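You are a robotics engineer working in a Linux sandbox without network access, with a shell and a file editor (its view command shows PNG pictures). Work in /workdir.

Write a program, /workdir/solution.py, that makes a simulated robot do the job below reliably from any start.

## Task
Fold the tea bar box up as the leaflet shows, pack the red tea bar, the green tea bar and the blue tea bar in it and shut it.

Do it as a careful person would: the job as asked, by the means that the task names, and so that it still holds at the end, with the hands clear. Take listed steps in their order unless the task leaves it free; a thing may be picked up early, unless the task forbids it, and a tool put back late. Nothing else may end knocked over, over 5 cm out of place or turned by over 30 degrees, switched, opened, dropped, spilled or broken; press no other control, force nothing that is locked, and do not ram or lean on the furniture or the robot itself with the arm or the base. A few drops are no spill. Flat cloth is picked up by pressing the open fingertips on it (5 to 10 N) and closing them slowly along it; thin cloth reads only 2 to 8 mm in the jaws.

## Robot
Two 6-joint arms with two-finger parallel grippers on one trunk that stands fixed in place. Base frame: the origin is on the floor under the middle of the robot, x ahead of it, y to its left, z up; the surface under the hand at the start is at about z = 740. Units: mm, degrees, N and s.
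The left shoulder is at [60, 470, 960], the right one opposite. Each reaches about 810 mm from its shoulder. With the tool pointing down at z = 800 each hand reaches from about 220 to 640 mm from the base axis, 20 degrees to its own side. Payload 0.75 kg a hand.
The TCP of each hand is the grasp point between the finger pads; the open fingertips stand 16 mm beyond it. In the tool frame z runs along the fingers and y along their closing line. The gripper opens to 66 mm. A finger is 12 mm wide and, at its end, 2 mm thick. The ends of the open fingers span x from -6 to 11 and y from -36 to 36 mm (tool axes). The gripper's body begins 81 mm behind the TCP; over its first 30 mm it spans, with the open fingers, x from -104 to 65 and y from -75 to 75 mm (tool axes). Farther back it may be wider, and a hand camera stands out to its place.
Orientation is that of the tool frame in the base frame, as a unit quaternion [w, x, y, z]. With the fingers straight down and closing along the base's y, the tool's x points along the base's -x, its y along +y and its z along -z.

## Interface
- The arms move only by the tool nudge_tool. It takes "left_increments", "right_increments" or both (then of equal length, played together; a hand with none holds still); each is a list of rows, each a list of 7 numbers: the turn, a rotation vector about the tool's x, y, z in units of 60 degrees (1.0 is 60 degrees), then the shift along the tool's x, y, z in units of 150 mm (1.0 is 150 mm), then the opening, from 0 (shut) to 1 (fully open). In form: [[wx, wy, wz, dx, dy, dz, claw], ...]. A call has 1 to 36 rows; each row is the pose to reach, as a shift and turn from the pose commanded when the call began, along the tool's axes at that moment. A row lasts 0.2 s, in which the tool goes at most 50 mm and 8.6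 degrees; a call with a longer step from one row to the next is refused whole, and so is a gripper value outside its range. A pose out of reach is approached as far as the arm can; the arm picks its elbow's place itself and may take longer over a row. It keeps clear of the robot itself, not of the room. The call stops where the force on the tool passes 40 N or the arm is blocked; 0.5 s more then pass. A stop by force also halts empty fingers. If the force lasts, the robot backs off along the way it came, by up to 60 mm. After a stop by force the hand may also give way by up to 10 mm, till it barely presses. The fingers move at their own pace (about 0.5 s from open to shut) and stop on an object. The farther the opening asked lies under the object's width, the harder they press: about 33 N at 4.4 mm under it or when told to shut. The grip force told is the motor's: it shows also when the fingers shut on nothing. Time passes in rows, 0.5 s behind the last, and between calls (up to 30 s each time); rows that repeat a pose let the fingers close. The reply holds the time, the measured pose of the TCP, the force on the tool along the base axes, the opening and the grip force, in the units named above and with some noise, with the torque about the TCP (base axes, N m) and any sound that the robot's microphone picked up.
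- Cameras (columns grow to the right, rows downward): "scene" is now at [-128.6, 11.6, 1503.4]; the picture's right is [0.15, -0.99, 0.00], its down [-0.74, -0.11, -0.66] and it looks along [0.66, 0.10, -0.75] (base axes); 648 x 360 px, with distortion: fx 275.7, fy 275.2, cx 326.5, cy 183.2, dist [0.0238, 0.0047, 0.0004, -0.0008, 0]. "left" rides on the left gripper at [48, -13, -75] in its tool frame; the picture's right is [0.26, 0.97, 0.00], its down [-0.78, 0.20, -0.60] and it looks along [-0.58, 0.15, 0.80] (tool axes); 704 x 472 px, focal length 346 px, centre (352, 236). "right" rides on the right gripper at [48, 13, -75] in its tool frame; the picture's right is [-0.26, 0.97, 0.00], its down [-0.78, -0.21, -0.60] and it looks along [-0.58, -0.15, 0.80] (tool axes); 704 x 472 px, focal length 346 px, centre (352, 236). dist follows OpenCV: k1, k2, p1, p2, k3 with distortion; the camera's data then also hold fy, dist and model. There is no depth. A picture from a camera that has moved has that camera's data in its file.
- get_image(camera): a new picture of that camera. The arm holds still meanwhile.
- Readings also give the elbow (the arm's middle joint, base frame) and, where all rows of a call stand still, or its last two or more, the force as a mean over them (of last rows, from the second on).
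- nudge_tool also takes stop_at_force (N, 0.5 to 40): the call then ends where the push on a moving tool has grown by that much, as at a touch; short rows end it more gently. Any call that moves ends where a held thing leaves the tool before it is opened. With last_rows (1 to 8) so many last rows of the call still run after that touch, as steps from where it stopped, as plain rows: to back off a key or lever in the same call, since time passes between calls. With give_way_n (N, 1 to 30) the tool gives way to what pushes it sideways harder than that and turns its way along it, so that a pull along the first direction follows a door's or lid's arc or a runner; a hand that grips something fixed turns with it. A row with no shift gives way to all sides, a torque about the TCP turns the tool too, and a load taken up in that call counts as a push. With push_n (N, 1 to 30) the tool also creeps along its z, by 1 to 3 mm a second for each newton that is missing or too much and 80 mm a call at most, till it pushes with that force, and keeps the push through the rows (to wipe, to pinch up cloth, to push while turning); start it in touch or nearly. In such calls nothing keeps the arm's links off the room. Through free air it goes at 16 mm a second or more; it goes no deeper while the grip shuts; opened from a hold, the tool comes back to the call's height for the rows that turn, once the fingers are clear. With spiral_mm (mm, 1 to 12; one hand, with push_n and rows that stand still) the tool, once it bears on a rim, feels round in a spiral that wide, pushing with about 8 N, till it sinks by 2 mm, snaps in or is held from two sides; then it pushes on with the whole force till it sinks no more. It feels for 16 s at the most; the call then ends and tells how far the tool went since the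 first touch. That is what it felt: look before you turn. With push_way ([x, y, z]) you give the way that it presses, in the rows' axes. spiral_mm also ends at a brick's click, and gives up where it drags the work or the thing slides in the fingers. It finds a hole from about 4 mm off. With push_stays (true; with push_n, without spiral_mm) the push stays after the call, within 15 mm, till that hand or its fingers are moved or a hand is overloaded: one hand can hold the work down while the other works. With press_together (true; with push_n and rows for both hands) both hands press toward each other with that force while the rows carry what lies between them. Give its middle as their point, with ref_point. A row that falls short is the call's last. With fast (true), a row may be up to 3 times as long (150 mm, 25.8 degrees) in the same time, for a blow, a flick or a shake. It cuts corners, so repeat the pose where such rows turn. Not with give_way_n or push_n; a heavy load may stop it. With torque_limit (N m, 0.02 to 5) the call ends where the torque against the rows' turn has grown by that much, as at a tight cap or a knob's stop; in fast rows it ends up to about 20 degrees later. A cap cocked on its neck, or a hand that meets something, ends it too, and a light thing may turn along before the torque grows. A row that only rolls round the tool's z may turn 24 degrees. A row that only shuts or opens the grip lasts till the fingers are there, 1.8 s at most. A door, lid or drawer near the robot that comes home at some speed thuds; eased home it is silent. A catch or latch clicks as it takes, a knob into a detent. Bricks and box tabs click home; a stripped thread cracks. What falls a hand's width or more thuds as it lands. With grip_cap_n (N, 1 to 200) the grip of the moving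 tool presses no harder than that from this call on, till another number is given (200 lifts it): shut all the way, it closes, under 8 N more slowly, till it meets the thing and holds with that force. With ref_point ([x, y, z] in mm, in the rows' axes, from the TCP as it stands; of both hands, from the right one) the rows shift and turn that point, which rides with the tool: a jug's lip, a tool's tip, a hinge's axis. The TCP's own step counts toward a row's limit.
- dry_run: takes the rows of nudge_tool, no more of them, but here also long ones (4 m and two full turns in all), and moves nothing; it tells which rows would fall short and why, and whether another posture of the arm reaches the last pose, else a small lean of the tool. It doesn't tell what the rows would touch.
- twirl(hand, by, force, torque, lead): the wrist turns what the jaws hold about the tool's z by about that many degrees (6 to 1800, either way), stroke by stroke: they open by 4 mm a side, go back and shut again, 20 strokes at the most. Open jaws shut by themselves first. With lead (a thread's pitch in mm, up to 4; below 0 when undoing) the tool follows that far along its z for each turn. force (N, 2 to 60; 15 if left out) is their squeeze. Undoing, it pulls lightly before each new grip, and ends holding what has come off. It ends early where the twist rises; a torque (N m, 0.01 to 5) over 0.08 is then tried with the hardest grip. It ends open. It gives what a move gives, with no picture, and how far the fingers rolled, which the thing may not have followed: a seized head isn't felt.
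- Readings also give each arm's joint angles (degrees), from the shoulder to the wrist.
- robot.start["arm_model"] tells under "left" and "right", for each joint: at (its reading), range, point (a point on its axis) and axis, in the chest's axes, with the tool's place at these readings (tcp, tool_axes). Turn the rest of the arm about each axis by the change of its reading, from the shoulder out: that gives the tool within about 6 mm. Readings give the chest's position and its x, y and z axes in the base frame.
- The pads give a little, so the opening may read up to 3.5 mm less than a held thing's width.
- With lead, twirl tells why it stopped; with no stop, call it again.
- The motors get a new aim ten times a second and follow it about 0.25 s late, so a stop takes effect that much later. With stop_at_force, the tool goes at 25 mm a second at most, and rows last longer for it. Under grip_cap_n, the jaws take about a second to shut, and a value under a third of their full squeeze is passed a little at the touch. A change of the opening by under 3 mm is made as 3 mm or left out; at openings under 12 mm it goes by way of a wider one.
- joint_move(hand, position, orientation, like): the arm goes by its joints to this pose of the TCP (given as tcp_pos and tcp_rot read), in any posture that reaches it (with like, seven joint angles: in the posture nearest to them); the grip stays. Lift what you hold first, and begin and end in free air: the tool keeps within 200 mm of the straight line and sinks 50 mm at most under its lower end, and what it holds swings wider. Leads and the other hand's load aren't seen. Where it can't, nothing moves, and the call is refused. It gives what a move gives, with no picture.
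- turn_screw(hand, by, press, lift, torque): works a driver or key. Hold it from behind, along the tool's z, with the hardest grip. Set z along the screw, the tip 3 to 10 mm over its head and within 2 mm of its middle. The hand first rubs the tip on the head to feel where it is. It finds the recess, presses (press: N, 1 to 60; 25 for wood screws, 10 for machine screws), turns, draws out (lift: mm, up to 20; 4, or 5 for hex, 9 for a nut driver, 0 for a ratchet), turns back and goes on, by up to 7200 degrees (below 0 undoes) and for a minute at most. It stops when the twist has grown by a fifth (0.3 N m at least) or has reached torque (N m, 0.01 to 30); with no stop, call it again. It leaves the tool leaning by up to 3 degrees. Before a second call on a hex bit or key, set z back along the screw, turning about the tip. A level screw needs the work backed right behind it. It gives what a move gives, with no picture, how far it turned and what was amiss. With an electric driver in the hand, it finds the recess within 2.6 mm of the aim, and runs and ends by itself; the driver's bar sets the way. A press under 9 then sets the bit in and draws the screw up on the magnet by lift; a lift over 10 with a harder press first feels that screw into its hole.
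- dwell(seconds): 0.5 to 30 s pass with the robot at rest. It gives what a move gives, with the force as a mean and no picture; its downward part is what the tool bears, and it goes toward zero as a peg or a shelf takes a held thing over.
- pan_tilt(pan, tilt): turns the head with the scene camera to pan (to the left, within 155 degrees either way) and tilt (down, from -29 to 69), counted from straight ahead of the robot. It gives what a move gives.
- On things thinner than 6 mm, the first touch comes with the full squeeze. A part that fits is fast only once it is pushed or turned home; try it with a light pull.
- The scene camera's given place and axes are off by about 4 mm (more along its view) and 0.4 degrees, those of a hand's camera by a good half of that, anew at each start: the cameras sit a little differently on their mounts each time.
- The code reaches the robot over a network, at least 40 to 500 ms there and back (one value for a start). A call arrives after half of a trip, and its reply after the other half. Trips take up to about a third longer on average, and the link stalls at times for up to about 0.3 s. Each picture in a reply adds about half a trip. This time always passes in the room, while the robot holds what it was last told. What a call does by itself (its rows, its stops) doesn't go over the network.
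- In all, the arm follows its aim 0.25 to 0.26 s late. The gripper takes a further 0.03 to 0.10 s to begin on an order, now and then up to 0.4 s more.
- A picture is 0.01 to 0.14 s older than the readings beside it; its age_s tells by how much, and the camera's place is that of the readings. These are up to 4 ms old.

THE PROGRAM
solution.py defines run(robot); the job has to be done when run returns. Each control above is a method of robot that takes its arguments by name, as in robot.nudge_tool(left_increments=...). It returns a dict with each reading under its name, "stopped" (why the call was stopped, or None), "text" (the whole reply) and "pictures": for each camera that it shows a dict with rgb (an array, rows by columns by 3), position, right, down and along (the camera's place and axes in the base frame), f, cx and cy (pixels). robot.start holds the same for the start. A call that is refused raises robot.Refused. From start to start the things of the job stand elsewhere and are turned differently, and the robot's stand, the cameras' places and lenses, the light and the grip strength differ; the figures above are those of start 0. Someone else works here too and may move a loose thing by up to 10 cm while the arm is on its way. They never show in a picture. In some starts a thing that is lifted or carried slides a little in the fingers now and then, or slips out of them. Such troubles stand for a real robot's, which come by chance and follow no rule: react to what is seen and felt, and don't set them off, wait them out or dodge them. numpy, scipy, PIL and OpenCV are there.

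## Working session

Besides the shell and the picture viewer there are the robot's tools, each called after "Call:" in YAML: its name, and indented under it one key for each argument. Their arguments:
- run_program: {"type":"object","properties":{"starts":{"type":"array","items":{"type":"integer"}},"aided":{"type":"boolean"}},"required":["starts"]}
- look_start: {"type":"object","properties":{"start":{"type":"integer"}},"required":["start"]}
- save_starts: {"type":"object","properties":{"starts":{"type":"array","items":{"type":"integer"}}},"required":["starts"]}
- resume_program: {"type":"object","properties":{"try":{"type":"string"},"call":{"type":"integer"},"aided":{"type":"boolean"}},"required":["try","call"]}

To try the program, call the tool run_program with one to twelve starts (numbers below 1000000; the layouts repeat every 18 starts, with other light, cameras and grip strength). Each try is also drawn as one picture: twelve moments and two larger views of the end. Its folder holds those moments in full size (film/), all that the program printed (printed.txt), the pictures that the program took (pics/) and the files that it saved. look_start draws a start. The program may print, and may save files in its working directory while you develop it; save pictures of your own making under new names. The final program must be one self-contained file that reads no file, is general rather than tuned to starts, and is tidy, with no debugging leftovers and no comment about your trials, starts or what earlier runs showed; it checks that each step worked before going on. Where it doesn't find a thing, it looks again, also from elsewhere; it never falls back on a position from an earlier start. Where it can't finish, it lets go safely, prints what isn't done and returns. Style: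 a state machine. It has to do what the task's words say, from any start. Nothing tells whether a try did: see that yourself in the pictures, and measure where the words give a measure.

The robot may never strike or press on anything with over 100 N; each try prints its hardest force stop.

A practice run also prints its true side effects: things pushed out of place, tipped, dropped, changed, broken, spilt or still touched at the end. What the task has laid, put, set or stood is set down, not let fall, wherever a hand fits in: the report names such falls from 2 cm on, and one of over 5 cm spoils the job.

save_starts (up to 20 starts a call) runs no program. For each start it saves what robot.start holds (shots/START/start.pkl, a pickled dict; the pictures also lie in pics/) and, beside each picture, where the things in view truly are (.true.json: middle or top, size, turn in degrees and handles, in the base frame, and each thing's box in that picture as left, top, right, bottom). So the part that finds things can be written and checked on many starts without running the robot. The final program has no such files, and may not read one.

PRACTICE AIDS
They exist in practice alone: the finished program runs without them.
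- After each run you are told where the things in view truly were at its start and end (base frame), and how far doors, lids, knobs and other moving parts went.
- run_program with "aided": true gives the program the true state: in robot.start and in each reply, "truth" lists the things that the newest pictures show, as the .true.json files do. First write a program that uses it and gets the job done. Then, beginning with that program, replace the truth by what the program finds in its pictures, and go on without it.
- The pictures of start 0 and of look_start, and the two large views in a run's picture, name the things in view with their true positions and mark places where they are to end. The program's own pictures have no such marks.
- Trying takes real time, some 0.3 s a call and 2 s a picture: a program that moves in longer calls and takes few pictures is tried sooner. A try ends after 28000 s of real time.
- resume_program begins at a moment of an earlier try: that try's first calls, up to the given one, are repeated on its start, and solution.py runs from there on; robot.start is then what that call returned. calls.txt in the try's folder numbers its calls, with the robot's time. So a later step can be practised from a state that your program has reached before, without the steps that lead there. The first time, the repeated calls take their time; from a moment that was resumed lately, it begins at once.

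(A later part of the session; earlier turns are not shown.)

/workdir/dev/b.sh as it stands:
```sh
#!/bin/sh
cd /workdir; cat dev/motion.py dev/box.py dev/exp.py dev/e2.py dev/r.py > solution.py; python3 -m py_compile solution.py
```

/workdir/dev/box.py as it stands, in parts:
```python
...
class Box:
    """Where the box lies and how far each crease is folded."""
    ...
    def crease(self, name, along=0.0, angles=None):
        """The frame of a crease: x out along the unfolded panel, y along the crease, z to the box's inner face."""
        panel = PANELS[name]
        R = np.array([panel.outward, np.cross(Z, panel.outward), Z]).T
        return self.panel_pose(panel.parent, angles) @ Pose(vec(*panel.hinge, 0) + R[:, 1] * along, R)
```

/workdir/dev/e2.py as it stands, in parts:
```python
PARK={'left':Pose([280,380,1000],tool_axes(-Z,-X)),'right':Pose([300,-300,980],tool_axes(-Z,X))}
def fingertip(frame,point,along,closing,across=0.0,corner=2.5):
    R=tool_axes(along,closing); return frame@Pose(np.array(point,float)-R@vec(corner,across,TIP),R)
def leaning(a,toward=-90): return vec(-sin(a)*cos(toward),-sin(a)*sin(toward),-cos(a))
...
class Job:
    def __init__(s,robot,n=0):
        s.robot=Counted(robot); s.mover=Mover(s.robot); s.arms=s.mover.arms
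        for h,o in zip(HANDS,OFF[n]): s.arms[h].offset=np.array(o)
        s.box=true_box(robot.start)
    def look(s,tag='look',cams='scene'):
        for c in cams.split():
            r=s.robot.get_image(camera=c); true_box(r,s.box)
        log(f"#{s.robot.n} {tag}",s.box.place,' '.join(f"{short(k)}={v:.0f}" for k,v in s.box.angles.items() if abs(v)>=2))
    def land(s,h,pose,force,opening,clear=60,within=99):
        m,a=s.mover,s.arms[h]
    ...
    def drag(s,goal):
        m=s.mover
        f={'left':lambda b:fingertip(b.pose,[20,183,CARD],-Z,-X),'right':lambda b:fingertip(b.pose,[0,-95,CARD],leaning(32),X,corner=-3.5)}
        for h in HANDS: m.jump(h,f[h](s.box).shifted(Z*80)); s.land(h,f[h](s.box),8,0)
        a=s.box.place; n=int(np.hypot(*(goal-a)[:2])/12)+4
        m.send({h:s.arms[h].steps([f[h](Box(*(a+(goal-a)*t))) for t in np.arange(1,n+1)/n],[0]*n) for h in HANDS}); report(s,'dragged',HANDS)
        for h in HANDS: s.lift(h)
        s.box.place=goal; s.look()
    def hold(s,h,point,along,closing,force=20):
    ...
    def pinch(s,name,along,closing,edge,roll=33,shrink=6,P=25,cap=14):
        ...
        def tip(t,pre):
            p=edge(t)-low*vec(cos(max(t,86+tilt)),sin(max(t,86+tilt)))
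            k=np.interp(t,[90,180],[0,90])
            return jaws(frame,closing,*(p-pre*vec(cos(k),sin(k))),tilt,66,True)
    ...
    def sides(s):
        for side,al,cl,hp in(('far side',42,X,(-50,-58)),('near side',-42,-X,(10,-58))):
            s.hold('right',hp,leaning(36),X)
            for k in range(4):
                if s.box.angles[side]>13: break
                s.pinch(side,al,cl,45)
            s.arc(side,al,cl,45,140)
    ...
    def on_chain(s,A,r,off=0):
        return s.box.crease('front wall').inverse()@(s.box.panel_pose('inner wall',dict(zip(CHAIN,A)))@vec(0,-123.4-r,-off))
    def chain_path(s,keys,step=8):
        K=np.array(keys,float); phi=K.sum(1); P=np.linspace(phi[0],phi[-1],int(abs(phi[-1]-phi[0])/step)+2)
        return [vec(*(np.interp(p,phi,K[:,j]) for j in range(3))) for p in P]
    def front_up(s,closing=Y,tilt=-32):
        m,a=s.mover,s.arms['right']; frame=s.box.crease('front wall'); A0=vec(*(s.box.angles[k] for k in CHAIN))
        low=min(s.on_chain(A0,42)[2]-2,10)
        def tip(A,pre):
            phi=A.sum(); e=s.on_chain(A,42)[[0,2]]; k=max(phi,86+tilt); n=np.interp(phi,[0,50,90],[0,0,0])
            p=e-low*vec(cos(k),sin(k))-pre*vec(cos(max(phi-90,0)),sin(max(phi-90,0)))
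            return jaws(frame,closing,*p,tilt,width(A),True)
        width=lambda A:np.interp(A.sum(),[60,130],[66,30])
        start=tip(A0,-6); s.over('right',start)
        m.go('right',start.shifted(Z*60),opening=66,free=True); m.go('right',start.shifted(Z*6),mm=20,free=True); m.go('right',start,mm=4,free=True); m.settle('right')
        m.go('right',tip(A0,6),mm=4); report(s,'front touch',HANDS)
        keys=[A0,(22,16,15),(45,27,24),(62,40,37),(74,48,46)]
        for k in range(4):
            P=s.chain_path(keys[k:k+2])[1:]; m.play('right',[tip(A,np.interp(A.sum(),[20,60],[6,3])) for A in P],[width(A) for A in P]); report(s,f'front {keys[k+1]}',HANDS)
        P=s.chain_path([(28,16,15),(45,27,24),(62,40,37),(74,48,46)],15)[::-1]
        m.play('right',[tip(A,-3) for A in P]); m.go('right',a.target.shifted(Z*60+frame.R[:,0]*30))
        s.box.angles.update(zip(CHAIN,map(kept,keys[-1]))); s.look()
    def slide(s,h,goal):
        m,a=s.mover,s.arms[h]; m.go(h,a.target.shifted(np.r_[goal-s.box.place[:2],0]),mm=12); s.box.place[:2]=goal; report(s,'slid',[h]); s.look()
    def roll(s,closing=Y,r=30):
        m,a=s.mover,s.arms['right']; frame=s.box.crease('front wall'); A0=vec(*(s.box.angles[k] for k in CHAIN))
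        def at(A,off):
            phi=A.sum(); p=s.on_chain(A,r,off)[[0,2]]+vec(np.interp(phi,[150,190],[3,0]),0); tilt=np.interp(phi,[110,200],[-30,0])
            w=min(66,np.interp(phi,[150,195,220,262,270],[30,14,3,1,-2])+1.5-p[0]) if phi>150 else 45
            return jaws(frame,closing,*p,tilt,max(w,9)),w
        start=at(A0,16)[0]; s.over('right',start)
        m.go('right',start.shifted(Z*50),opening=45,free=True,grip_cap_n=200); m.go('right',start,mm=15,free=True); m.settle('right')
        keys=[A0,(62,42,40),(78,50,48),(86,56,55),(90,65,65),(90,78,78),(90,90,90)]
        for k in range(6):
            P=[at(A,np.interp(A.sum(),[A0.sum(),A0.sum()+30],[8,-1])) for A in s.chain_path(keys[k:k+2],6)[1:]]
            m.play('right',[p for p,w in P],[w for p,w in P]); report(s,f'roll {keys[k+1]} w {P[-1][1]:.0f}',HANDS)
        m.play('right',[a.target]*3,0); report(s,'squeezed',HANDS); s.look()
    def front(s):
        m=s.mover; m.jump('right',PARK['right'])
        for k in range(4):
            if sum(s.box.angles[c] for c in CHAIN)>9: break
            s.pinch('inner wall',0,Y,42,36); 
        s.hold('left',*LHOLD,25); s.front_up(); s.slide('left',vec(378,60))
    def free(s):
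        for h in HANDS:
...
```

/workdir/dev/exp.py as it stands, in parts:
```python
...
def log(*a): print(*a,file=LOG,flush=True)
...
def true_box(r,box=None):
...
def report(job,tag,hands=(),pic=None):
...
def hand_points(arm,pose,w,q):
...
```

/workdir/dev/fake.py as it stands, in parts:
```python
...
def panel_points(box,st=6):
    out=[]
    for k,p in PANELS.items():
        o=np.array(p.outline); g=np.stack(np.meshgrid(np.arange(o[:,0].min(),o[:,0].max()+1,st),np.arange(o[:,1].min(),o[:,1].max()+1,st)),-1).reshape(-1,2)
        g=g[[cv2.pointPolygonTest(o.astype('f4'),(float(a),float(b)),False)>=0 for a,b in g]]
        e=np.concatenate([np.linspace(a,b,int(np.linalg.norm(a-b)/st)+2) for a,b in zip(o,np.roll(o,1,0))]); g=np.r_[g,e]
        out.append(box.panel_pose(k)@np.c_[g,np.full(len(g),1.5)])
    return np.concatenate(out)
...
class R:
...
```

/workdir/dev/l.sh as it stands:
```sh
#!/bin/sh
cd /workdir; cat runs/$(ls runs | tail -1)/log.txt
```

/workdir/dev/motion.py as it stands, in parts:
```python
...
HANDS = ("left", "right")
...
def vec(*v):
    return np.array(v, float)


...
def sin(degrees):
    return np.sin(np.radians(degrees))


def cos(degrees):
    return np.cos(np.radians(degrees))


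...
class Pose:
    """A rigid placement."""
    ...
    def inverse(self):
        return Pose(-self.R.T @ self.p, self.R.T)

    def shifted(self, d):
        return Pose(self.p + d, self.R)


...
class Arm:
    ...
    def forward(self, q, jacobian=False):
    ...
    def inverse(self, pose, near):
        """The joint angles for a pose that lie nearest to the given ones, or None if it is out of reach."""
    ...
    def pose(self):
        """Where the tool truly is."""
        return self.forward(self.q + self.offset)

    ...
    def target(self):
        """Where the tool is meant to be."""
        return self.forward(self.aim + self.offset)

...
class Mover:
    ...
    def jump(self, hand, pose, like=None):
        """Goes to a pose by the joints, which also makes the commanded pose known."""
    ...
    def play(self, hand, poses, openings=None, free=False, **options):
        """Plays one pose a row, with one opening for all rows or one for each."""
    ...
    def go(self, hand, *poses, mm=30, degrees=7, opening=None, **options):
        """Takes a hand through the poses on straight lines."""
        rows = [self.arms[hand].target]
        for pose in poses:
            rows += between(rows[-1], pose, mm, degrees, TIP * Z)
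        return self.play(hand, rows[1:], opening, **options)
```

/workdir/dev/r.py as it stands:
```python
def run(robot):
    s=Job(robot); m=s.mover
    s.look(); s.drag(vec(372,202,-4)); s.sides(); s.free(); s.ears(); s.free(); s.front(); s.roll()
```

```bash
cd /workdir; sed -i 's/closing=Y,tilt=-32/closing=Y,tilt=-40/' dev/e2.py; sed -i 's/s.box.place=goal; s.look()/s.box.place=vec(381,187,-3); s.look()/' dev/e2.py; dev/b.sh; python3 dev/fake.py -v | tail -24
```

```text
squeezed {'hands': 99, 'table': 82, 'platform': 99, 'box': 48, 'wrist': 62, 'elbow': 68, 'roll': 99}
rolled {'hands': 99, 'table': 51, 'platform': 99, 'box': 34, 'wrist': 32, 'elbow': 69, 'roll': 99}
look {'hands': 99, 'table': 51, 'platform': 99, 'box': 34, 'wrist': 32, 'elbow': 98, 'roll': 99}
  -- [381. 187.  -3.] IW=11 NS=73 NFE=85 NBE=85 FS=73 FFE=85 FBE=85
hold {'wrist': 13}
front touch {'hands': 99, 'table': 48, 'platform': 99, 'box': 79, 'wrist': 28, 'elbow': 81, 'roll': 48}
front (22, 16, 15) {'hands': 82, 'table': 48, 'platform': 99, 'box': 79, 'wrist': 29, 'elbow': 76, 'roll': 99}
front (45, 27, 24) {'hands': 58, 'table': 95, 'platform': 99, 'box': 99, 'wrist': 33, 'elbow': 66, 'roll': 99}
front (62, 40, 37) {'hands': 37, 'table': 99, 'platform': 99, 'box': 93, 'wrist': 37, 'elbow': 55, 'roll': 99}
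front (74, 48, 46) {'hands': 22}
look {'hands': 22}
  -- [381. 187.  -3.] FW=36 WT=21 IW=20 NS=73 NFE=85 NBE=85 FS=73 FFE=85 FBE=85
slid {'box': 5, 'wrist': 7}
look {}
  -- [378.  60.  -3.] FW=36 WT=21 IW=20 NS=73 NFE=85 NBE=85 FS=73 FFE=85 FBE=85
roll (62, 42, 40) w 45 {'hands': 29, 'table': 90, 'platform': 99, 'box': 59, 'wrist': 31, 'elbow': 83, 'roll': 99}
roll (78, 50, 48) w 46 {'hands': 22}
roll (86, 56, 55) w 46 {'hands': 8}
roll (90, 65, 65) w 34 {'hands': 5}
roll (90, 78, 78) w 23 {'hands': 3}
roll (90, 90, 90) w 7 {'hands': 1}
squeezed {'hands': 2}
look {}
  -- [378.  60.  -3.] FW=36 WT=21 IW=20 NS=73 NFE=85 NBE=85 FS=73 FFE=85 FBE=85
```

```bash
cd /workdir; cat > /tmp/s.py <<'E'
import sys; sys.path.insert(0,'/workdir/dev')
import fake; from fake import *
import itertools
s=Job(R()); CL=[]
om=fake.measure
def meas(self,cur,moving):
    if 'right' in moving:
        a=self.arms['right']; CL.append(s.box.pose.inverse()@hand_points(a,a.forward(cur['right'].q+a.offset),cur['right'].opening,cur['right'].q+a.offset)[0])
fake.measure=meas
s.box=Box(381,187,-3)
for k in s.box.angles:
    if 'side' in k: s.box.angles[k]=80
    if 'ear' in k: s.box.angles[k]=85
s.box.angles['inner wall']=11
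s.front_up(); s.box.place=vec(378,60,-3); s.roll()
C=np.concatenate(CL); C=C[C[:,1]>-60]; T=cKDTree(np.unique((C/3).round(),axis=0)*3)
b=s.box; bp=b.pose.inverse()@panel_points(b); TB=cKDTree(bp[bp[:,2]>8])
a=s.arms['left']; res=[]
for x,y,l,tw,c in itertools.product((-45,-20,0,20,45),(10,25,35),(20,30,40),(30,60,90,120,150),range(0,360,30)):
    along=leaning(l,tw); cl=vec(cos(c),sin(c),0); ok=1
    for pl in((381,187,-3),(378,120,-3),(378,60,-3)):
        bb=Box(*pl); p=fingertip(bb.pose,[x,y,3],along,cl); q=a.inverse(p,vec(45,40,60,0,70,0))
        if q is None or abs(q[4])<18 or abs(q[5])>160 or abs(q[3])>130: ok=0;break
    if not ok: continue
    P,n=hand_points(a,p,0,q); Q=bb.pose.inverse()@P
    d=T.query(Q,distance_upper_bound=60)[0].min(); db=TB.query(Q,distance_upper_bound=40)[0].min(); tb=Q[n:,2].min()
    res.append((min(d-10,db*1.5,tb-10),d,db,tb,x,y,l,tw,c,q.round()))
res.sort(key=lambda r:-r[0])
for r in res[:15]: print(np.array(r[:-1]),r[-1])
E
time python3 /tmp/s.py
```

```text
  -- [381. 187.  -3.] FW=36 WT=21 IW=20 NS=85 NFE=85 NBE=85 NWing=85 FS=80 FFE=85 FBE=85
  -- [378.  60.  -3.] FW=36 WT=21 IW=20 NS=85 NFE=85 NBE=85 NWing=85 FS=80 FFE=85 FBE=85
[ 12.4  22.4   8.7  26.    0.   35.   40.   90.  270. ] [  36.   39.  107. -104.  -34.  -33.]
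[12.3 22.3 10.3 26.   0.  35.  40.  90.  90. ] [ 36.  39. 106.  75.  34. -32.]
[  9.6  28.5  11.6  19.6   0.   35.   40.   90.  180. ] [ 36.  39. 107.  76.  34.  57.]
[  9.6  19.6  10.1  19.6   0.   25.   40.   90.  180. ] [ 37.  40. 106.  75.  34.  59.]
[  8.7  21.4   8.7  18.7 -20.   35.   40.   60.  180. ] [34. 45. 93. 52. 55. 79.]
[  8.7  23.5   5.9  18.7   0.   35.   40.   90.  150. ] [ 36.  39. 107.  75.  34.  34.]
[  8.6  23.4   5.7  45.7  45.   10.   30.   60.  180. ] [ 36.  52.  71.  35.  60. 101.]
[  7.6  22.7   5.1  22.4   0.   35.   40.   90.  240. ] [ 36.  39. 107.  76.  34. 110.]
[  7.6  17.6   7.9  42.8  20.   25.   30.   30.  180. ] [ 38.  57.  61.  28.  77. 111.]
[  7.4  18.3   4.9  26.3   0.   35.   40.   90.  300. ] [  36.   39.  107. -105.  -34.    5.]
[  7.1  24.8   4.8  18.7   0.   25.   40.   90.  210. ] [ 37.  40. 106.  75.  33.  83.]
[ 6.9 18.   4.6 26.3  0.  35.  40.  90.  60. ] [ 36.  39. 106.  74.  34. -68.]
[  6.9  33.8   4.6  18.7   0.   35.   40.   90.  210. ] [ 36.  39. 107.  76.  34.  81.]
[  6.3  16.3   6.3  19.6 -20.   35.   40.   60.  150. ] [34. 45. 93. 52. 55. 55.]
[  6.3  20.2   4.2  67.8  45.   25.   20.   60.  180. ] [ 39.  50.  74.  24.  57. 111.]
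real	0m7.679s
user	0m7.817s
sys	0m0.044s
```

```bash
cd /workdir; python3 - <<'E'
s=open('dev/e2.py').read()
s=s.replace("frame=s.box.crease('front wall'); A0","frame=s.box.crease('front wall',ALONG); A0")
s=s.replace("def front_up(s,closing=Y,tilt=-40):","def front_up(s,closing=Y,tilt=-40,ALONG=-15):").replace("def roll(s,closing=Y,r=30):","def roll(s,closing=Y,r=30,ALONG=-47):")
open('dev/e2.py','w').write(s)
E
dev/b.sh; sed -i 's/(-45,-20,0,20,45),(10,25,35),(20,30,40),(30,60,90,120,150)/(15,30,45,55),(5,15,25,35),(10,20,30),(0,30,60,90,120)/' /tmp/s.py; python3 /tmp/s.py
```

```text
  -- [381. 187.  -3.] FW=36 WT=21 IW=20 NS=85 NFE=85 NBE=85 NWing=85 FS=80 FFE=85 FBE=85
  -- [378.  60.  -3.] FW=36 WT=21 IW=20 NS=85 NFE=85 NBE=85 NWing=85 FS=80 FFE=85 FBE=85
[ 17.1  27.1  13.6  45.9  30.    5.   30.   60.  150. ] [38. 51. 74. 36. 58. 74.]
[ 16.8  28.1  11.2  45.7  45.    5.   30.   90.  150. ] [39. 45. 88. 43. 37. 67.]
[ 15.   25.   11.4  45.9  45.    5.   30.   90.  180. ] [39. 45. 88. 43. 37. 93.]
[ 15.   25.   12.5  45.9  30.    5.   30.   90.  180. ] [40. 43. 92. 45. 35. 92.]
[ 15.   25.   11.   45.9  55.    5.   30.   90.  180. ] [38. 46. 85. 42. 38. 94.]
[ 12.5  22.5  15.2  45.9  15.    5.   30.   90.  180. ] [41. 41. 95. 46. 33. 91.]
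[ 12.2  27.9   8.1  45.7  15.   15.   30.   60.  180. ] [38. 48. 81. 38. 55. 98.]
[ 12.1  27.    8.   45.9  15.   15.   30.   90.  180. ] [40. 41. 97. 47. 33. 89.]
[ 11.4  21.4  12.6  45.9  15.   15.   30.   60.  150. ] [38. 48. 81. 37. 55. 72.]
[ 10.8  20.8  17.4  45.9  15.    5.   30.   60.  150. ] [39. 49. 79. 37. 55. 73.]
[ 10.6  20.6  14.   45.7  15.   15.   30.   30.  150. ] [39. 58. 59. 28. 77. 82.]
[ 10.5  23.8   7.   42.8  30.   25.   30.   30.  180. ] [ 37.  59.  57.  27.  79. 111.]
[ 10.5  27.9   7.   45.7  30.   15.   30.   60.  180. ] [37. 50. 77. 36. 57. 99.]
[ 10.1  21.8   6.7  67.8  45.   15.   20.   90.  150. ] [41. 45. 83. 24. 42. 83.]
[ 10.   36.    6.6  45.9  30.   15.   30.   60.  150. ] [37. 50. 76. 36. 57. 73.]
```

```bash
cd /workdir; sed -i 's/^LHOLD=.*/LHOLD=((35,8),leaning(30,75),vec(cos(160),sin(160),0))/' dev/e2.py; dev/b.sh; python3 dev/fake.py -v | tail -18 | cut -c1-110; sed -i 's/def roll(s,closing=Y/def roll(s,closing=-Y/; s/def front_up(s,closing=Y/def front_up(s,closing=-Y/' dev/e2.py; dev/b.sh; python3 dev/fake.py -v | tail -18| cut -c1-110
```

```text
front (22, 16, 15) {'hands': 86, 'table': 48, 'platform': 99, 'box': 79, 'wrist': 27, 'elbow': 79, 'roll': 99}
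front (45, 27, 24) {'hands': 64, 'table': 95, 'platform': 99, 'box': 99, 'wrist': 31, 'elbow': 70, 'roll': 99}
front (62, 40, 37) {'hands': 44, 'table': 99, 'platform': 99, 'box': 93, 'wrist': 35, 'elbow': 59, 'roll': 99}
front (74, 48, 46) {'hands': 28, 'table': 89, 'platform': 99, 'box': 76, 'wrist': 38, 'elbow': 51, 'roll': 99}
look {'hands': 28, 'table': 89, 'platform': 99, 'box': 76, 'wrist': 32, 'elbow': 51, 'roll': 99}
  -- [381. 187.  -3.] FW=36 WT=21 IW=20 NS=73 NFE=85 NBE=85 FS=73 FFE=85 FBE=85
slid {'box': 1}
look {}
  -- [378.  60.  -3.] FW=36 WT=21 IW=20 NS=73 NFE=85 NBE=85 FS=73 FFE=85 FBE=85
roll (62, 42, 40) w 45 {'hands': 46, 'table': 90, 'platform': 94, 'box': 60, 'wrist': 26, 'elbow': 85, 'roll':
roll (78, 50, 48) w 46 {'hands': 48, 'table': 99, 'platform': 99, 'box': 59, 'wrist': 40, 'elbow': 77, 'roll':
roll (86, 56, 55) w 46 {'hands': 42, 'table': 99, 'platform': 99, 'box': 57, 'wrist': 56, 'elbow': 66, 'roll':
roll (90, 65, 65) w 34 {'hands': 30, 'table': 99, 'platform': 99, 'box': 46, 'wrist': 67, 'elbow': 63, 'roll':
roll (90, 78, 78) w 23 {'hands': 29, 'table': 99, 'platform': 99, 'box': 36, 'wrist': 66, 'elbow': 63, 'roll':
roll (90, 90, 90) w 7 {'hands': 29, 'table': 99, 'platform': 99, 'box': 32, 'wrist': 64, 'elbow': 65, 'roll': 
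squeezed {'hands': 32, 'table': 99, 'platform': 99, 'box': 32, 'wrist': 64, 'elbow': 67, 'roll': 99}
look {}
  -- [378.  60.  -3.] FW=36 WT=21 IW=20 NS=73 NFE=85 NBE=85 FS=73 FFE=85 FBE=85
ear 160.0 w 10.4 {'hands': 68, 'table': 99, 'platform': 99, 'box': 57, 'wrist': 51, 'elbow': 90, 'roll': 58}
ear squeezed {'hands': 68, 'table': 99, 'platform': 99, 'box': 57, 'wrist': 52, 'elbow': 90, 'roll': 58}
look {'hands': 68, 'table': 99, 'platform': 99, 'box': 57, 'wrist': 46, 'elbow': 90, 'roll': 58}
  -- [381. 187.  -3.] NS=73 NFE=85 FS=73 FFE=85 FBE=85
ear 75.0 w 26.3 {'hands': 99, 'table': 89, 'platform': 50, 'box': 50, 'wrist': 33, 'elbow': 92, 'roll': 54}
ear 125.0 w 32.6 {'hands': 79, 'table': 99, 'platform': 53, 'box': 58, 'wrist': 31, 'elbow': 99, 'roll': 47}
ear 160.0 w 10.4 {'hands': 68, 'table': 99, 'platform': 59, 'box': 59, 'wrist': 33, 'elbow': 99, 'roll': 45}
ear squeezed {'hands': 68, 'table': 99, 'platform': 60, 'box': 60, 'wrist': 34, 'elbow': 99, 'roll': 45}
look {'hands': 68, 'table': 99, 'platform': 50, 'box': 58, 'wrist': 31, 'elbow': 99, 'roll': 45}
  -- [381. 187.  -3.] NS=73 NFE=85 NBE=85 FS=73 FFE=85 FBE=85
free {'hands': 99, 'table': 29, 'platform': 99, 'box': 40, 'wrist': 37, 'elbow': 51, 'roll': 38}
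  -- [381. 187.  -3.] NS=73 NFE=85 NBE=85 FS=73 FFE=85 FBE=85
pressed {'hands': 99, 'table': 79, 'platform': 93, 'box': 45, 'wrist': 45, 'elbow': 51, 'roll': 38}
squeezed {'hands': 99, 'table': 82, 'platform': 99, 'box': 48, 'wrist': 62, 'elbow': 68, 'roll': 99}
rolled {'hands': 99, 'table': 51, 'platform': 99, 'box': 34, 'wrist': 32, 'elbow': 69, 'roll': 99}
look {'hands': 99, 'table': 51, 'platform': 99, 'box': 34, 'wrist': 32, 'elbow': 98, 'roll': 99}
  -- [381. 187.  -3.] IW=11 NS=73 NFE=85 NBE=85 FS=73 FFE=85 FBE=85
hold {'hands': 99, 'table': 45, 'platform': 99, 'box': 15, 'wrist': 36, 'elbow': 98, 'roll': 99}Traceback (most recent call last):
  File "/workdir/dev/fake.py", line 52, in <module>
    if __name__=='__main__': run(R())
                             ~~~^^^^^
  File "<string>", line 609, in run
  File "<string>", line 602, in front
  File "<string>", line 574, in front_up
  File "<string>", line 307, in go
  File "<string>", line 279, in play
  File "<string>", line 190, in steps
Trouble: the right hand can't reach [356.  36. 783.]
```

```bash
cd /workdir; sed -i 's/def roll(s,closing=-Y/def roll(s,closing=Y/; s/def front_up(s,closing=-Y/def front_up(s,closing=Y/' dev/e2.py; dev/b.sh
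```

```text
(no output)
```

Call:
run_program:
  starts: [0]
  aided: true

```text
start 0: the program crashed; ended at 392 s after 271 calls; force stops 1, the hardest at 54 N; side effects: gs flat box is still touched; gs flat box inner is still touched; picture: runs/026_start0/film.png
truly, at the start (base frame, mm): tea bar box middle [400.0, 58.0, 741.0], turned -9.0 degrees; tea bar middle [568.0, -317.0, 749.0], turned 29.0 degrees; tea bar box inside top [400.0, 60.0, 743.0], turned -9.0 degrees; tea bar middle [413.0, -242.0, 749.0], turned 169.0 degrees; tea bar middle [632.0, -202.0, 749.0], turned -165.0 degrees; tea bar box inner wall middle [378.0, -86.0, 741.0], turned to 0.0 degrees (shut 90.0, open 0.0); tea bar box wall top middle [382.0, -61.0, 741.0], turned to -0.0 degrees (shut 90.0, open 0.0); tea bar box left side middle [292.0, 74.0, 741.0], turned to 0.0 degrees (shut 90.0, open 0.0); tea bar box front wall middle [386.0, -35.0, 741.0], turned to -0.0 degrees (shut 90.0, open 0.0); tea bar box right front ear middle [493.0, -54.0, 741.0], turned to -0.0 degrees (shut 90.0, open 0.0); tea bar box left back ear middle [306.0, 167.0, 741.0], turned to 0.0 degrees (shut 90.0, open 0.0); tea bar box left front ear middle [278.0, -21.0, 741.0], turned to -0.0 degrees (shut 90.0, open 0.0); tea bar box back wall middle [414.0, 151.0, 741.0], turned to -0.0 degrees (shut 90.0, open 0.0); tea bar box left lid wing middle [330.0, 257.0, 741.0], turned to 0.0 degrees (shut 90.0, open 0.0); tea bar box lid middle [428.0, 239.0, 741.0], turned to -0.0 degrees (shut 90.0, open 0.0); tea bar box right side middle [508.0, 42.0, 741.0], turned to 0.0 degrees (shut 90.0, open 0.0)
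truly, at the end (base frame, mm): tea bar box middle [369.0, 194.0, 741.0], turned 1.0 degrees; tea bar middle [568.0, -317.0, 749.0], turned 29.0 degrees; tea bar box inside top [369.0, 196.0, 743.0], turned 1.0 degrees; tea bar middle [413.0, -242.0, 749.0], turned 169.0 degrees; tea bar middle [632.0, -202.0, 749.0], turned -165.0 degrees; tea bar box inner wall middle [370.0, 127.0, 815.0], turned to 10.4 degrees (shut 90.0, open 0.0); tea bar box wall top middle [370.0, 121.0, 790.0], turned to 3.9 degrees (shut 90.0, open 0.0); tea bar box left front ear middle [299.0, 125.0, 774.0], turned to 89.7 degrees (shut 90.0, open 0.0); tea bar box right side middle [467.0, 195.0, 761.0], turned to 59.6 degrees (shut 90.0, open 0.0); tea bar box front wall middle [370.0, 122.0, 764.0], turned to 88.7 degrees (shut 90.0, open 0.0); tea bar box right back ear middle [444.0, 263.0, 774.0], turned to 90.5 degrees (shut 90.0, open 0.0); tea bar box back wall middle [368.0, 288.0, 741.0], turned to 0.0 degrees (shut 90.0, open 0.0); tea bar box left side middle [273.0, 193.0, 762.0], turned to 64.0 degrees (shut 90.0, open 0.0); tea bar box left back ear middle [295.0, 262.0, 773.0], turned to 88.1 degrees (shut 90.0, open 0.0); tea bar box lid middle [367.0, 377.0, 741.0], turned to -0.0 degrees (shut 90.0, open 0.0); tea bar box right lid wing middle [466.0, 381.0, 742.0], turned to 0.1 degrees (shut 90.0, open 0.0)
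truly, parts that move: tea bar box inner wall turns from 90 (shut) to 0 (open) degrees: 0 at the start, 0 to 27.3 on the way, 10.4 at the end; tea bar box wall top turns from 90 (shut) to 0 (open) degrees: -0 at the start, -0.1 to 15.5 on the way, 3.9 at the end; tea bar box left side turns from 90 (shut) to 0 (open) degrees: 0 at the start, 0 to 137 on the way, 64 at the end; tea bar box front wall turns from 90 (shut) to 0 (open) degrees: -0 at the start, -0.4 to 105.7 on the way, 88.7 at the end; tea bar box right front ear turns from 90 (shut) to 0 (open) degrees: -0 at the start, -0 to 151.8 on the way, 90.3 at the end; tea bar box left back ear turns from 90 (shut) to 0 (open) degrees: 0 at the start, -3.3 to 161.7 on the way, 88.1 at the end; tea bar box left front ear turns from 90 (shut) to 0 (open) degrees: -0 at the start, -3.3 to 154.5 on the way, 89.7 at the end; tea bar box back wall turns from 90 (shut) to 0 (open) degrees: -0 at the start, -0.1 to 0.1 on the way, 0 at the end
Traceback (most recent call last):
  File "solution.py", line 609, in run
    s.look(); s.drag(vec(372,202,-4)); s.sides(); s.free(); s.ears(); s.free(); s.front(); s.roll()
                                                                                           ~~~~~~^^
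  File "solution.py", line 595, in roll
    m.play('right',[p for p,w in P],[w for p,w in P]); report(s,f'roll {keys[k+1]} w {P[-1][1]:.0f}',HANDS)
    ~~~~~~^^^^^^^^^^^^^^^^^^^^^^^^^^^^^^^^^^^^^^^^^^^
  File "solution.py", line 279, in play
    stop = self.send({hand: arm.steps(poses, openings)}, **options)
                            ~~~~~~~~~^^^^^^^^^^^^^^^^^
  File "solution.py", line 190, in steps
    raise Trouble(f"the {self.hand} hand can't reach {np.round(pose.p)}")
<run_path>.Trouble: the right hand can't reach [327. 113. 810.]
```

```bash
cd /workdir; dev/l.sh | cut -c1-250
```

```text
#1 look [400.2  58.   -8.7] 
26 #19 dragged:  | box [-35.8 120.    2. ] yaw 6 | l tip [-40.5 316.9   2.2] e [ 4.5 -7.7 -0.8] F [ 2.5 -4.  11.8] w 0.0 | r tip [-33.3  40.9   3.3] e [ 8.8 -5.5 -1.5] F [-2.  -7.   7.1] w 0.0 
#24 look [380.6 184.4  -2.9] 
43 #34 hold:  | box [0.4 0.6 1. ] yaw -0 | r tip [-48.8 -54.7   3.6] e [ 1.2  0.5 -1.5] F [ 0.9  1.  17.4] w 0.0 
56 #43 pressed:  | box [0.4 0.6 1. ] yaw -0 | l tip [105.6  38.9   1.6] e [ 2.1 -0.6  0. ] F [ 3.5 -1.8 25.8] w 65.7 
64 #50 pressed:  | box [0.4 0.6 1. ] yaw -0 | l tip [103.4  39.5   1.8] e [ 2.  -0.6  0.2] F [ 4.3 -2.5 24.1] w 65.7 
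70 #51 squeezed:  | box [0.4 0.6 1. ] yaw -0 | l tip [101.2  39.8   1.3] e [ 0.2  0.3 -0.4] F [ 1.9 -0.4 25.3] w 61.2 
73 #52 rolled: FS=5 | box [0.4 0.6 1. ] yaw -0 | l tip [90.1 39.  15.3] e [-7.7 -0.5 -3.5] F [-12.7   3.7  36.2] w 45.2 
#56 look [381.4 185.4  -2.9] FS=5
88 #64 pressed: FS=5 | box [-0.4 -0.4  1. ] yaw -0 | l tip [103.3  39.7   1.4] e [-0.2  0.2 -0.2] F [-1.5  1.1 22.3] w 66.1 
89 #65 squeezed: FS=6 | box [-0.4 -0.4  1. ] yaw -0 | l tip [101.   39.7   1.4] e [ 0.   0.2 -0.3] F [-0.1 -0.3 23.5] w 60.0 
92 #66 rolled: FS=47 | box [-0.4 -0.4  1. ] yaw -0 | l tip [99.8 40.  17. ] e [ 2.   0.5 -1.8] F [ 9.2 -2.  15.1] w 47.5 
#70 look [380.  186.2  -2.2] FS=21
111 #80 arc 90: FS=80 | box [-3.1  2.7  2. ] yaw 2 | l tip [55.7 45.4 38.1] e [ 4.4  5.9 -1. ] F [ 5.6 -0.1 -3.3] w 66.1 
114 #81 arc 140: FS=128 | box [-4.1  2.6  1. ] yaw 3 | l tip [32.7 41.9 28.1] e [5.7 2.4 2.7] F [3.1 0.3 5.7] w 66.1 
#84 look [376.2 189.2   0.7] FS=65
131 #95 hold: FS=65 | box [-0.2 -1.2  1. ] yaw 0 | r tip [ 11.4 -54.    3.3] e [ 1.4  1.1 -1.8] F [ 0.2  1.6 17.8] w 0.0 
144 #104 pressed: FS=65 | box [-0.2 -1.2  1. ] yaw 0 | l tip [-104.5   46.2    1.5] e [-1.   1.7 -0.1] F [-2.   3.1 25.2] w 65.7 
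146 #105 squeezed: FS=65 | box [-0.2 -1.2  1. ] yaw 0 | l tip [-101.4   46.3    1.7] e [-0.4  1.8  0. ] F [-1.9  0.4 19.4] w 59.7 
148 #106 rolled: FS=65 | box [-0.2 -1.2  1. ] yaw 0 | l tip [-91.9  47.1  15.6] e [ 5.9  2.6 -3.2] F [ 2.7 -1.8  8.5] w 43.7 
#110 look [375.6 187.6   0.5] FS=65
163 #118 pressed: FS=65 | box [0.4 0.4 1. ] yaw 1 | l tip [-102.5   44.6    1.1] e [ 1.   0.1 -0.5] F [ 0.5  0.5 24.8] w 66.1 
165 #119 squeezed: FS=65 | box [0.4 0.4 1. ] yaw 1 | l tip [-100.3   44.9    1.4] e [ 0.7  0.4 -0.3] F [ 0.7 -0.  23.9] w 61.2 
167 #120 rolled: NS=44 FS=65 | box [0.4 0.4 1. ] yaw -0 | l tip [-97.   45.4  18. ] e [ 0.8  0.9 -0.8] F [-1.5 -0.9 19.4] w 51.3 
#124 look [375.6 187.6   0.4] NS=18 FS=65
183 #131 arc 90: NS=82 FS=65 | box [0.4 0.4 1. ] yaw -0 | l tip [-59.   45.6  36.3] e [-7.7  1.1 -3.3] F [-5.4  2.2  1.2] w 66.1 
186 #132 arc 140: NS=137 NFE=-3 NBE=-3 FS=65 | box [0.4 0.4 1. ] yaw -0 | l tip [-32.5  44.6  26.3] e [-6.   0.1  0.6] F [-7.7  3.7 10.3] w 66.1 
#135 look [376.2 187.6   0.3] NS=70 FS=65
#138 free [374.8 186.8  -0. ] NS=70 FS=65
207 #149 hold: NS=70 FS=65 | box [0.2 0.2 2. ] yaw 0 | r tip [  55.5 -145.8    2.8] e [ 0.5  1.4 -2.3] F [ 0.5  2.1 20.1] w 0.0 
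217 #155 ear 75.0 w 23.2: NS=87 NFE=24 FS=64 | box [0.2 0.2 2. ] yaw 0 | l tip [-102.  -105.8   21.9] e [-3.1 -3.6  1.4] F [-0.3 -3.8 -0.3] w 22.8 
220 #156 ear 125.0 w 31.0: NS=90 NFE=103 FS=64 | box [0.2 0.2 2. ] yaw 0 | l tip [-87.9 -75.1  21. ] e [-2.9 -4.6  1. ] F [-0.1 -4.8 -1.6] w 31.2 
222 #157 ear 160.0 w 10.4: NS=83 NFE=154 FS=64 | box [1.2 1.2 2. ] yaw 0 | l tip [-83.8 -59.7  21.4] e [-1.  -5.2  1.4] F [ 0.1 -4.1 -1.2] w 10.3 
224 #158 ear squeezed: NS=83 NFE=154 FS=64 | box [1.2 1.2 2. ] yaw 0 | l tip [-83.8 -59.3  21.4] e [-1.  -4.9  1.4] F [ 1.  -3.8 -1.5] w 10.3 
#161 look [376.4 187.8  -0.5] NS=69 NFE=86 FS=64
242 #170 hold: NS=69 NFE=85 FS=64 | box [-0.4  0.2  2. ] yaw -0 | r tip [ -54.3 -146.5    3.3] e [ 0.7  0.8 -1.8] F [ 0.7  1.6 18.7] w 0.0 
253 #178 ear 75.0 w 16.9: NS=69 NFE=85 FS=81 FFE=27 | box [-0.4  0.2  2. ] yaw -0 | l tip [ 103.4 -102.4   24. ] e [1.4 0.4 3.6] F [ 1.  -0.5 -0.1] w 16.7 
255 #179 ear 125.0 w 27.7: NS=69 NFE=85 FS=86 FFE=102 | box [-0.4  0.2  2. ] yaw -0 | l tip [ 88.5 -74.5  21.6] e [ 1.9 -3.6  1.6] F [ 3.9 -4.3  0.2] w 28.1 
257 #180 ear 160.0 w 10.4: NS=69 NFE=85 FS=87 FFE=150 | box [-4.4  1.2  2. ] yaw 2 | l tip [ 83.6 -61.8  21. ] e [ 0.7 -7.4  1. ] F [ 3.  -4.2 -0.4] w 8.0 
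258 #181 ear squeezed: NS=69 NFE=85 FS=81 FFE=152 | box [-5.4  2.2  2. ] yaw 2 | l tip [ 85.1 -58.8  21.1] e [ 2.3 -4.3  1.1] F [ 1.8 -2.8 -2. ] w 10.3 
#184 look [371.4 189.6   1.1] NS=69 NFE=85 FS=64 FFE=83
280 #196 hold: NS=69 NFE=85 FS=64 FFE=83 | box [-0.4 -0.6  1. ] yaw -0 | r tip [ -0.1 -48.5   3.3] e [-0.1  0.7 -1.9] F [ 2.7  5.1 19.5] w 0.0 
293 #204 ear 75.0 w 16.1: NS=69 NFE=85 FS=70 FFE=83 FBE=13 | box [-0.4 -0.6  1. ] yaw -0 | l tip [111.5 122.7  23.5] e [ 9.  19.8  3.2] F [ 0.2 10.4  8.8] w 16.0 
294 #205 ear 125.0 w 27.3: NS=69 NFE=85 FS=75 FFE=83 FBE=118 | box [-0.4 -1.6  1. ] yaw -0 | l tip [86.  72.8 18.5] e [-0.9  1.8 -1.5] F [-1.9  2.4  1. ] w 27.7 
297 #206 ear 160.0 w 10.4: NS=69 NFE=85 FS=85 FFE=83 FBE=164 | box [-0.4 -1.6  1. ] yaw -0 | l tip [84.7 58.2 17.1] e [ 1.9  3.8 -2.9] F [0.8 1.6 0.4] w 10.3 
298 #207 ear squeezed: NS=69 NFE=85 FS=85 FFE=83 FBE=164 | box [-0.4 -1.6  1. ] yaw -0 | l tip [84.8 58.  17.1] e [ 1.9  3.5 -2.9] F [0.2 1.2 0.6] w 10.3 
#210 look [370.8 188.    0.7] NS=69 NFE=85 FS=63 FFE=83 FBE=91
310 #214 ear 75.0 w 21.6: NS=90 NFE=85 NBE=34 FS=63 FFE=83 | box [ 0.2 -0.   1. ] yaw 0 | l tip [-98.3 104.8  21.9] e [1.3 2.5 1.4] F [-1.4  2.4 -0.6] w 22.0 
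312 #215 ear 125.0 w 30.2: NS=80 NFE=85 NBE=117 FS=63 FFE=83 | box [ 0.2 -0.   1. ] yaw 0 | l tip [-86.2  74.3  19. ] e [-0.8  3.7 -1. ] F [-1.4  1.2  0.4] w 30.4 
314 #216 ear 160.0 w 10.4: NS=89 NFE=85 NBE=162 FS=63 FFE=83 FBE=91 | box [ 0.2 -0.   1. ] yaw 0 | l tip [-83.2  59.8  17.2] e [-0.4  5.4 -2.8] F [-2.2  3.3 -1. ] w 10.3 
316 #217 ear squeezed: NS=89 NFE=85 NBE=162 FS=63 FFE=83 FBE=91 | box [ 0.2 -0.   1. ] yaw 0 | l tip [-83.2  59.3  17.3] e [-0.3  4.9 -2.7] F [-2.7  3.5  0.6] w 10.3 
#220 look [370.8 188.    0.7] NS=69 NFE=85 NBE=88 FS=63 FFE=83 FBE=91
#223 free [370.2 187.    0.7] NS=69 NFE=85 NBE=88 FS=63 FFE=83 FBE=91
335 #231 pressed: NS=69 NFE=85 NBE=88 FS=63 FFE=83 FBE=91 | box [-0.2  1.   2. ] yaw 0 | l tip [   4.3 -138.7    2.4] e [ 1.8 -1.3  0.9] F [ 1.7 -4.5 23.1] w 65.0 
337 #232 squeezed: NS=69 NFE=85 NBE=88 FS=63 FFE=83 FBE=91 | box [-0.2  1.   2. ] yaw 0 | l tip [   4.3 -133.5    2.2] e [1.8 1.3 0.5] F [ 1.9 -1.7 25. ] w 54.7 
339 #233 rolled: WT=16 IW=27 NS=69 NFE=85 NBE=88 FS=63 FFE=83 FBE=91 | box [-0.2  1.   1. ] yaw 0 | l tip [   3.7 -130.2   18.4] e [ 1.2  0.7 -1.6] F [ 3.1 -7.8 18.8] w 47.5 
#237 look [369.4 195.4   0.5] IW=8 NS=69 NFE=85 NBE=88 FS=63 FFE=82 FBE=91
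358 #248 hold: IW=8 NS=69 NFE=85 NBE=88 FS=63 FFE=82 FBE=90 | box [-0.4  0.6  1. ] yaw 1 | l tip [35.   5.9  3.8] e [ 1.   0.8 -0.9] F [ 5.  -4.7 26.3] w 0.0 
367 #255 front touch: WT=2 IW=8 NS=69 NFE=85 NBE=88 FS=63 FFE=82 FBE=90 | box [-1.4  0.6  1. ] yaw 1 | l tip [34.3  6.   3.8] e [ 0.3  0.9 -0.9] F [ 4.6 -5.9 23.3] w 0.0 | r tip [ -12.7 -133.3   21.5] e [-0.2 -2.9 -3.1] F [-2.4 -4.2  2.1] w 66.1 
369 #256 front (22, 16, 15): FW=21 WT=10 IW=17 NS=69 NFE=85 NBE=88 FS=63 FFE=82 FBE=90 | box [-1.4  0.6  1. ] yaw 1 | l tip [34.2  6.2  3.8] e [ 0.2  1.  -0.9] F [ 4.1 -3.3 23.9] w 0.0 | r tip [ -13.2 -117.4   66.9] e [-0.7 -4.1 -5.5] F [-0.4 -0.5 -4
371 #257 front (45, 27, 24): FW=52 WT=11 IW=19 NS=69 NFE=85 NBE=88 FS=63 FFE=82 FBE=90 | box [-1.4  0.6  1. ] yaw 1 | l tip [34.1  6.3  3.8] e [ 0.2  1.2 -0.9] F [ 4.2 -3.7 24.9] w 0.0 | r tip [ -9.3 -87.3  87.2] e [ 3.2 -5.4 -4.4] F [-3.5 -7.1  1.3]
374 #258 front (62, 40, 37): FW=86 WT=8 IW=15 NS=69 NFE=88 NBE=88 FS=63 FFE=88 FBE=90 | box [-1.4  0.6  1. ] yaw 1 | l tip [34.   6.4  3.8] e [ 0.   1.3 -0.9] F [ 4.  -3.3 25.3] w 0.0 | r tip [ -8.3 -57.1  77.4] e [ 4.2 -6.2 -3.2] F [-2.7 -6.9  1. ] 
375 #259 front (74, 48, 46): FW=106 WT=12 IW=17 NS=66 NFE=144 NBE=88 FS=61 FFE=132 FBE=90 | box [-1.4  0.6  1. ] yaw 1 | l tip [34.2  6.7  3.6] e [ 0.2  1.5 -1.1] F [ 3.8 -3.3 25.1] w 0.0 | r tip [ -8.  -34.4  70.8] e [ 4.5 -2.   4.4] F [-3.8 -6.6  4
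#262 look [367.8 196.6   0.6] FW=52 WT=4 IW=10 NS=64 NFE=86 NBE=88 FS=60 FFE=83 FBE=90
381 #263 slid: FW=52 WT=4 IW=10 NS=64 NFE=85 NBE=88 FS=60 FFE=82 FBE=90 | box [ -6.7 132.1   1. ] yaw 0 | l tip [ 30.3 135.6   4.3] e [0. 0. 0.] F [-1.9  2.7 14.7] w 1.5 stopped in row 5 (left hand): the force on the tool passed its limit at 54 N (th
#264 look [370.2 192.2   0.7] FW=52 WT=4 IW=10 NS=64 NFE=85 NBE=88 FS=60 FFE=82 FBE=90
392 #271 roll (62, 42, 40) w 45: FW=89 WT=4 IW=10 NS=64 NFE=90 NBE=88 FS=60 FFE=90 FBE=90 | box [-1.2  1.8  1. ] yaw 0 | l tip [34.9  5.5  4.7] e [-1.9  2.2  0.4] F [ 1.6 -0.9  2.1] w 0.0 | r tip [-41.3 -92.7  57.8] e [ 3.2 -1.3 -0.9] F [-2.6 -4.9  1
```

```bash
cd /workdir; python3 - <<'E'
s=open('dev/e2.py').read()
s=s.replace("""        s.box=true_box(robot.start)
""","""        s.box=true_box(robot.start)
        if STATE:
            A,s.box.place,s.box.angles,s.robot.n=pickle.loads(STATE)
            for h in HANDS:
                d=A[h]; d['command']=Pose(*d['command']); s.arms[h].__dict__.update(d)
""")
s=s.replace("""        log(f"#{s.robot.n} {tag}",""","""        pickle.dump(({h:{k:(v.p,v.R) if k=='command' else v for k,v in a.__dict__.items() if k in('lag','way','opening','push','aim','command','known')} for h,a in s.arms.items()},s.box.place,s.box.angles,s.robot.n),open(f'state{s.robot.n}.pkl','wb'))
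        log(f"#{s.robot.n} {tag}",""")
s=s.replace("""        keys=[A0,(22,16,15),(45,27,24),(62,40,37),(74,48,46)]""","""        keys=[A0,(22,10,17),(52,13,22),(82,17,28),(90,27,39),(90,40,54)]""")
s=s.replace("for k in range(4):\n            P=s.chain_path(keys[k:k+2])[1:]; m.play('right',[tip(A,np.interp(A.sum(),[20,60],[6,3]))","for k in range(5):\n            P=s.chain_path(keys[k:k+2])[1:]; m.play('right',[tip(A,np.interp(A.sum(),[20,60],[6,2]))")
s=s.replace("P=s.chain_path([(28,16,15),(45,27,24),(62,40,37),(74,48,46)],15)[::-1]","P=s.chain_path([(38,14,22),(65,20,30),(85,28,40),keys[-1]],15)[::-1]")
s=s.replace("low=min(s.on_chain(A0,42)[2]-2,10)","low=min(s.on_chain(A0,42)[2]-2,7)")
s=s.replace("m,a=s.mover,s.arms[h]; m.go(h,a.target.shifted(np.r_[goal-s.box.place[:2],0]),mm=12); s.box.place[:2]=goal; report(s,'slid',[h]); s.look()",
"m,a=s.mover,s.arms[h]; p=a.push; a.push=-Z*6; m.go(h,a.target); report(s,'eased',[h]); m.go(h,a.target.shifted(np.r_[goal-s.box.place[:2],0]),mm=12); s.box.place[:2]=goal; report(s,'slid',[h]); m.go(h,a.pose); a.push=p; m.go(h,a.target); report(s,'pressed',[h]); s.look()")
s=s.replace("keys=[A0,(62,42,40),(78,50,48),(86,56,55),(90,65,65),(90,78,78),(90,90,90)]","keys=[A0,(82,22,33),(89,38,52),(90,48,62),(90,60,72),(90,76,82),(90,90,90)]")
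s=s.replace("def roll(s,closing=Y,r=30,","def roll(s,closing=Y,r=33,")
s=s.replace("""            s.pinch('inner wall',0,Y,42,36); 
""","""            s.pinch('inner wall',0,Y,42,36)
    def front2(s):
""")
open('dev/e2.py','w').write(s)
E
cat > dev/b.sh <<'E'
#!/bin/sh
cd /workdir; (cat dev/motion.py dev/box.py dev/exp.py; if [ -n "$1" ]; then python3 -c "import glob;print('STATE=',repr(open(glob.glob('runs/$1*/state$2.pkl')[0],'rb').read()))"; else echo STATE=None; fi; cat dev/e2.py dev/r.py) > solution.py; python3 -m py_compile solution.py
E
cat > dev/r.py <<'E'
def run(robot):
    s=Job(robot); m=s.mover; s.robot.n=237
    s.look(); s.box.angles['wall top']=2; m.jump('right',PARK['right']); s.front2(); s.roll()
E
dev/b.sh
```

```text
(no output)
```

Call:
resume_program:
  try: "026_start0"
  call: 237
  aided: true

```text
start 0: the program ran to its end; ended at 409 s after 44 calls; force stops 0; side effects: gs flat box is still touched; gs flat box inner is still touched; picture: runs/027_start0/film.png
truly, at the start (base frame, mm): tea bar box middle [400.0, 58.0, 741.0], turned -9.0 degrees; tea bar middle [568.0, -317.0, 749.0], turned 29.0 degrees; tea bar box inside top [400.0, 60.0, 743.0], turned -9.0 degrees; tea bar middle [413.0, -242.0, 749.0], turned 169.0 degrees; tea bar middle [632.0, -202.0, 749.0], turned -165.0 degrees; tea bar box inner wall middle [378.0, -86.0, 741.0], turned to 0.0 degrees (shut 90.0, open 0.0); tea bar box wall top middle [382.0, -61.0, 741.0], turned to -0.0 degrees (shut 90.0, open 0.0); tea bar box left side middle [292.0, 74.0, 741.0], turned to 0.0 degrees (shut 90.0, open 0.0); tea bar box front wall middle [386.0, -35.0, 741.0], turned to -0.0 degrees (shut 90.0, open 0.0); tea bar box right front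 ear middle [493.0, -54.0, 741.0], turned to -0.0 degrees (shut 90.0, open 0.0); tea bar box left back ear middle [306.0, 167.0, 741.0], turned to 0.0 degrees (shut 90.0, open 0.0); tea bar box left front ear middle [278.0, -21.0, 741.0], turned to -0.0 degrees (shut 90.0, open 0.0); tea bar box back wall middle [414.0, 151.0, 741.0], turned to -0.0 degrees (shut 90.0, open 0.0); tea bar box left lid wing middle [330.0, 257.0, 741.0], turned to 0.0 degrees (shut 90.0, open 0.0); tea bar box lid middle [428.0, 239.0, 741.0], turned to -0.0 degrees (shut 90.0, open 0.0); tea bar box right side middle [508.0, 42.0, 741.0], turned to 0.0 degrees (shut 90.0, open 0.0)
truly, at the end (base frame, mm): tea bar box middle [378.0, 78.0, 741.0], turned -2.0 degrees; tea bar middle [568.0, -317.0, 749.0], turned 29.0 degrees; tea bar box inside top [378.0, 79.0, 743.0], turned -2.0 degrees; tea bar middle [413.0, -242.0, 749.0], turned 169.0 degrees; tea bar middle [632.0, -202.0, 749.0], turned -165.0 degrees; tea bar box wall top middle [376.0, 22.0, 786.0], turned to 53.3 degrees (shut 90.0, open 0.0); tea bar box inner wall middle [377.0, 47.0, 790.0], turned to 13.6 degrees (shut 90.0, open 0.0); tea bar box left front ear middle [294.0, 37.0, 768.0], turned to 147.7 degrees (shut 90.0, open 0.0); tea bar box right side middle [476.0, 74.0, 761.0], turned to 61.2 degrees (shut 90.0, open 0.0); tea bar box front wall middle [376.0, 12.0, 763.0], turned to 105.8 degrees (shut 90.0, open 0.0); tea bar box right back ear middle [456.0, 143.0, 773.0], turned to 90.4 degrees (shut 90.0, open 0.0); tea bar box left side middle [282.0, 81.0, 762.0], turned to 63.0 degrees (shut 90.0, open 0.0); tea bar box back wall middle [382.0, 172.0, 742.0], turned to 0.0 degrees (shut 90.0, open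 0.0); tea bar box left back ear middle [307.0, 150.0, 773.0], turned to 88.0 degrees (shut 90.0, open 0.0); tea bar box lid middle [385.0, 261.0, 742.0], turned to -0.0 degrees (shut 90.0, open 0.0); tea bar box right lid wing middle [484.0, 260.0, 742.0], turned to 0.1 degrees (shut 90.0, open 0.0)
truly, parts that move: tea bar box inner wall turns from 90 (shut) to 0 (open) degrees: 0 at the start, 0 to 27.3 on the way, 13.6 at the end; tea bar box wall top turns from 90 (shut) to 0 (open) degrees: -0 at the start, -0.1 to 55.1 on the way, 53.3 at the end; tea bar box left side turns from 90 (shut) to 0 (open) degrees: 0 at the start, 0 to 137 on the way, 63 at the end; tea bar box front wall turns from 90 (shut) to 0 (open) degrees: -0 at the start, -0.4 to 109 on the way, 105.8 at the end; tea bar box right front ear turns from 90 (shut) to 0 (open) degrees: -0 at the start, -0 to 151.9 on the way, 146.8 at the end; tea bar box left back ear turns from 90 (shut) to 0 (open) degrees: 0 at the start, -3.3 to 161.7 on the way, 88 at the end; tea bar box left front ear turns from 90 (shut) to 0 (open) degrees: -0 at the start, -3.3 to 154.5 on the way, 147.7 at the end; tea bar box back wall turns from 90 (shut) to 0 (open) degrees: -0 at the start, -0.1 to 0.1 on the way, 0 at the end
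```

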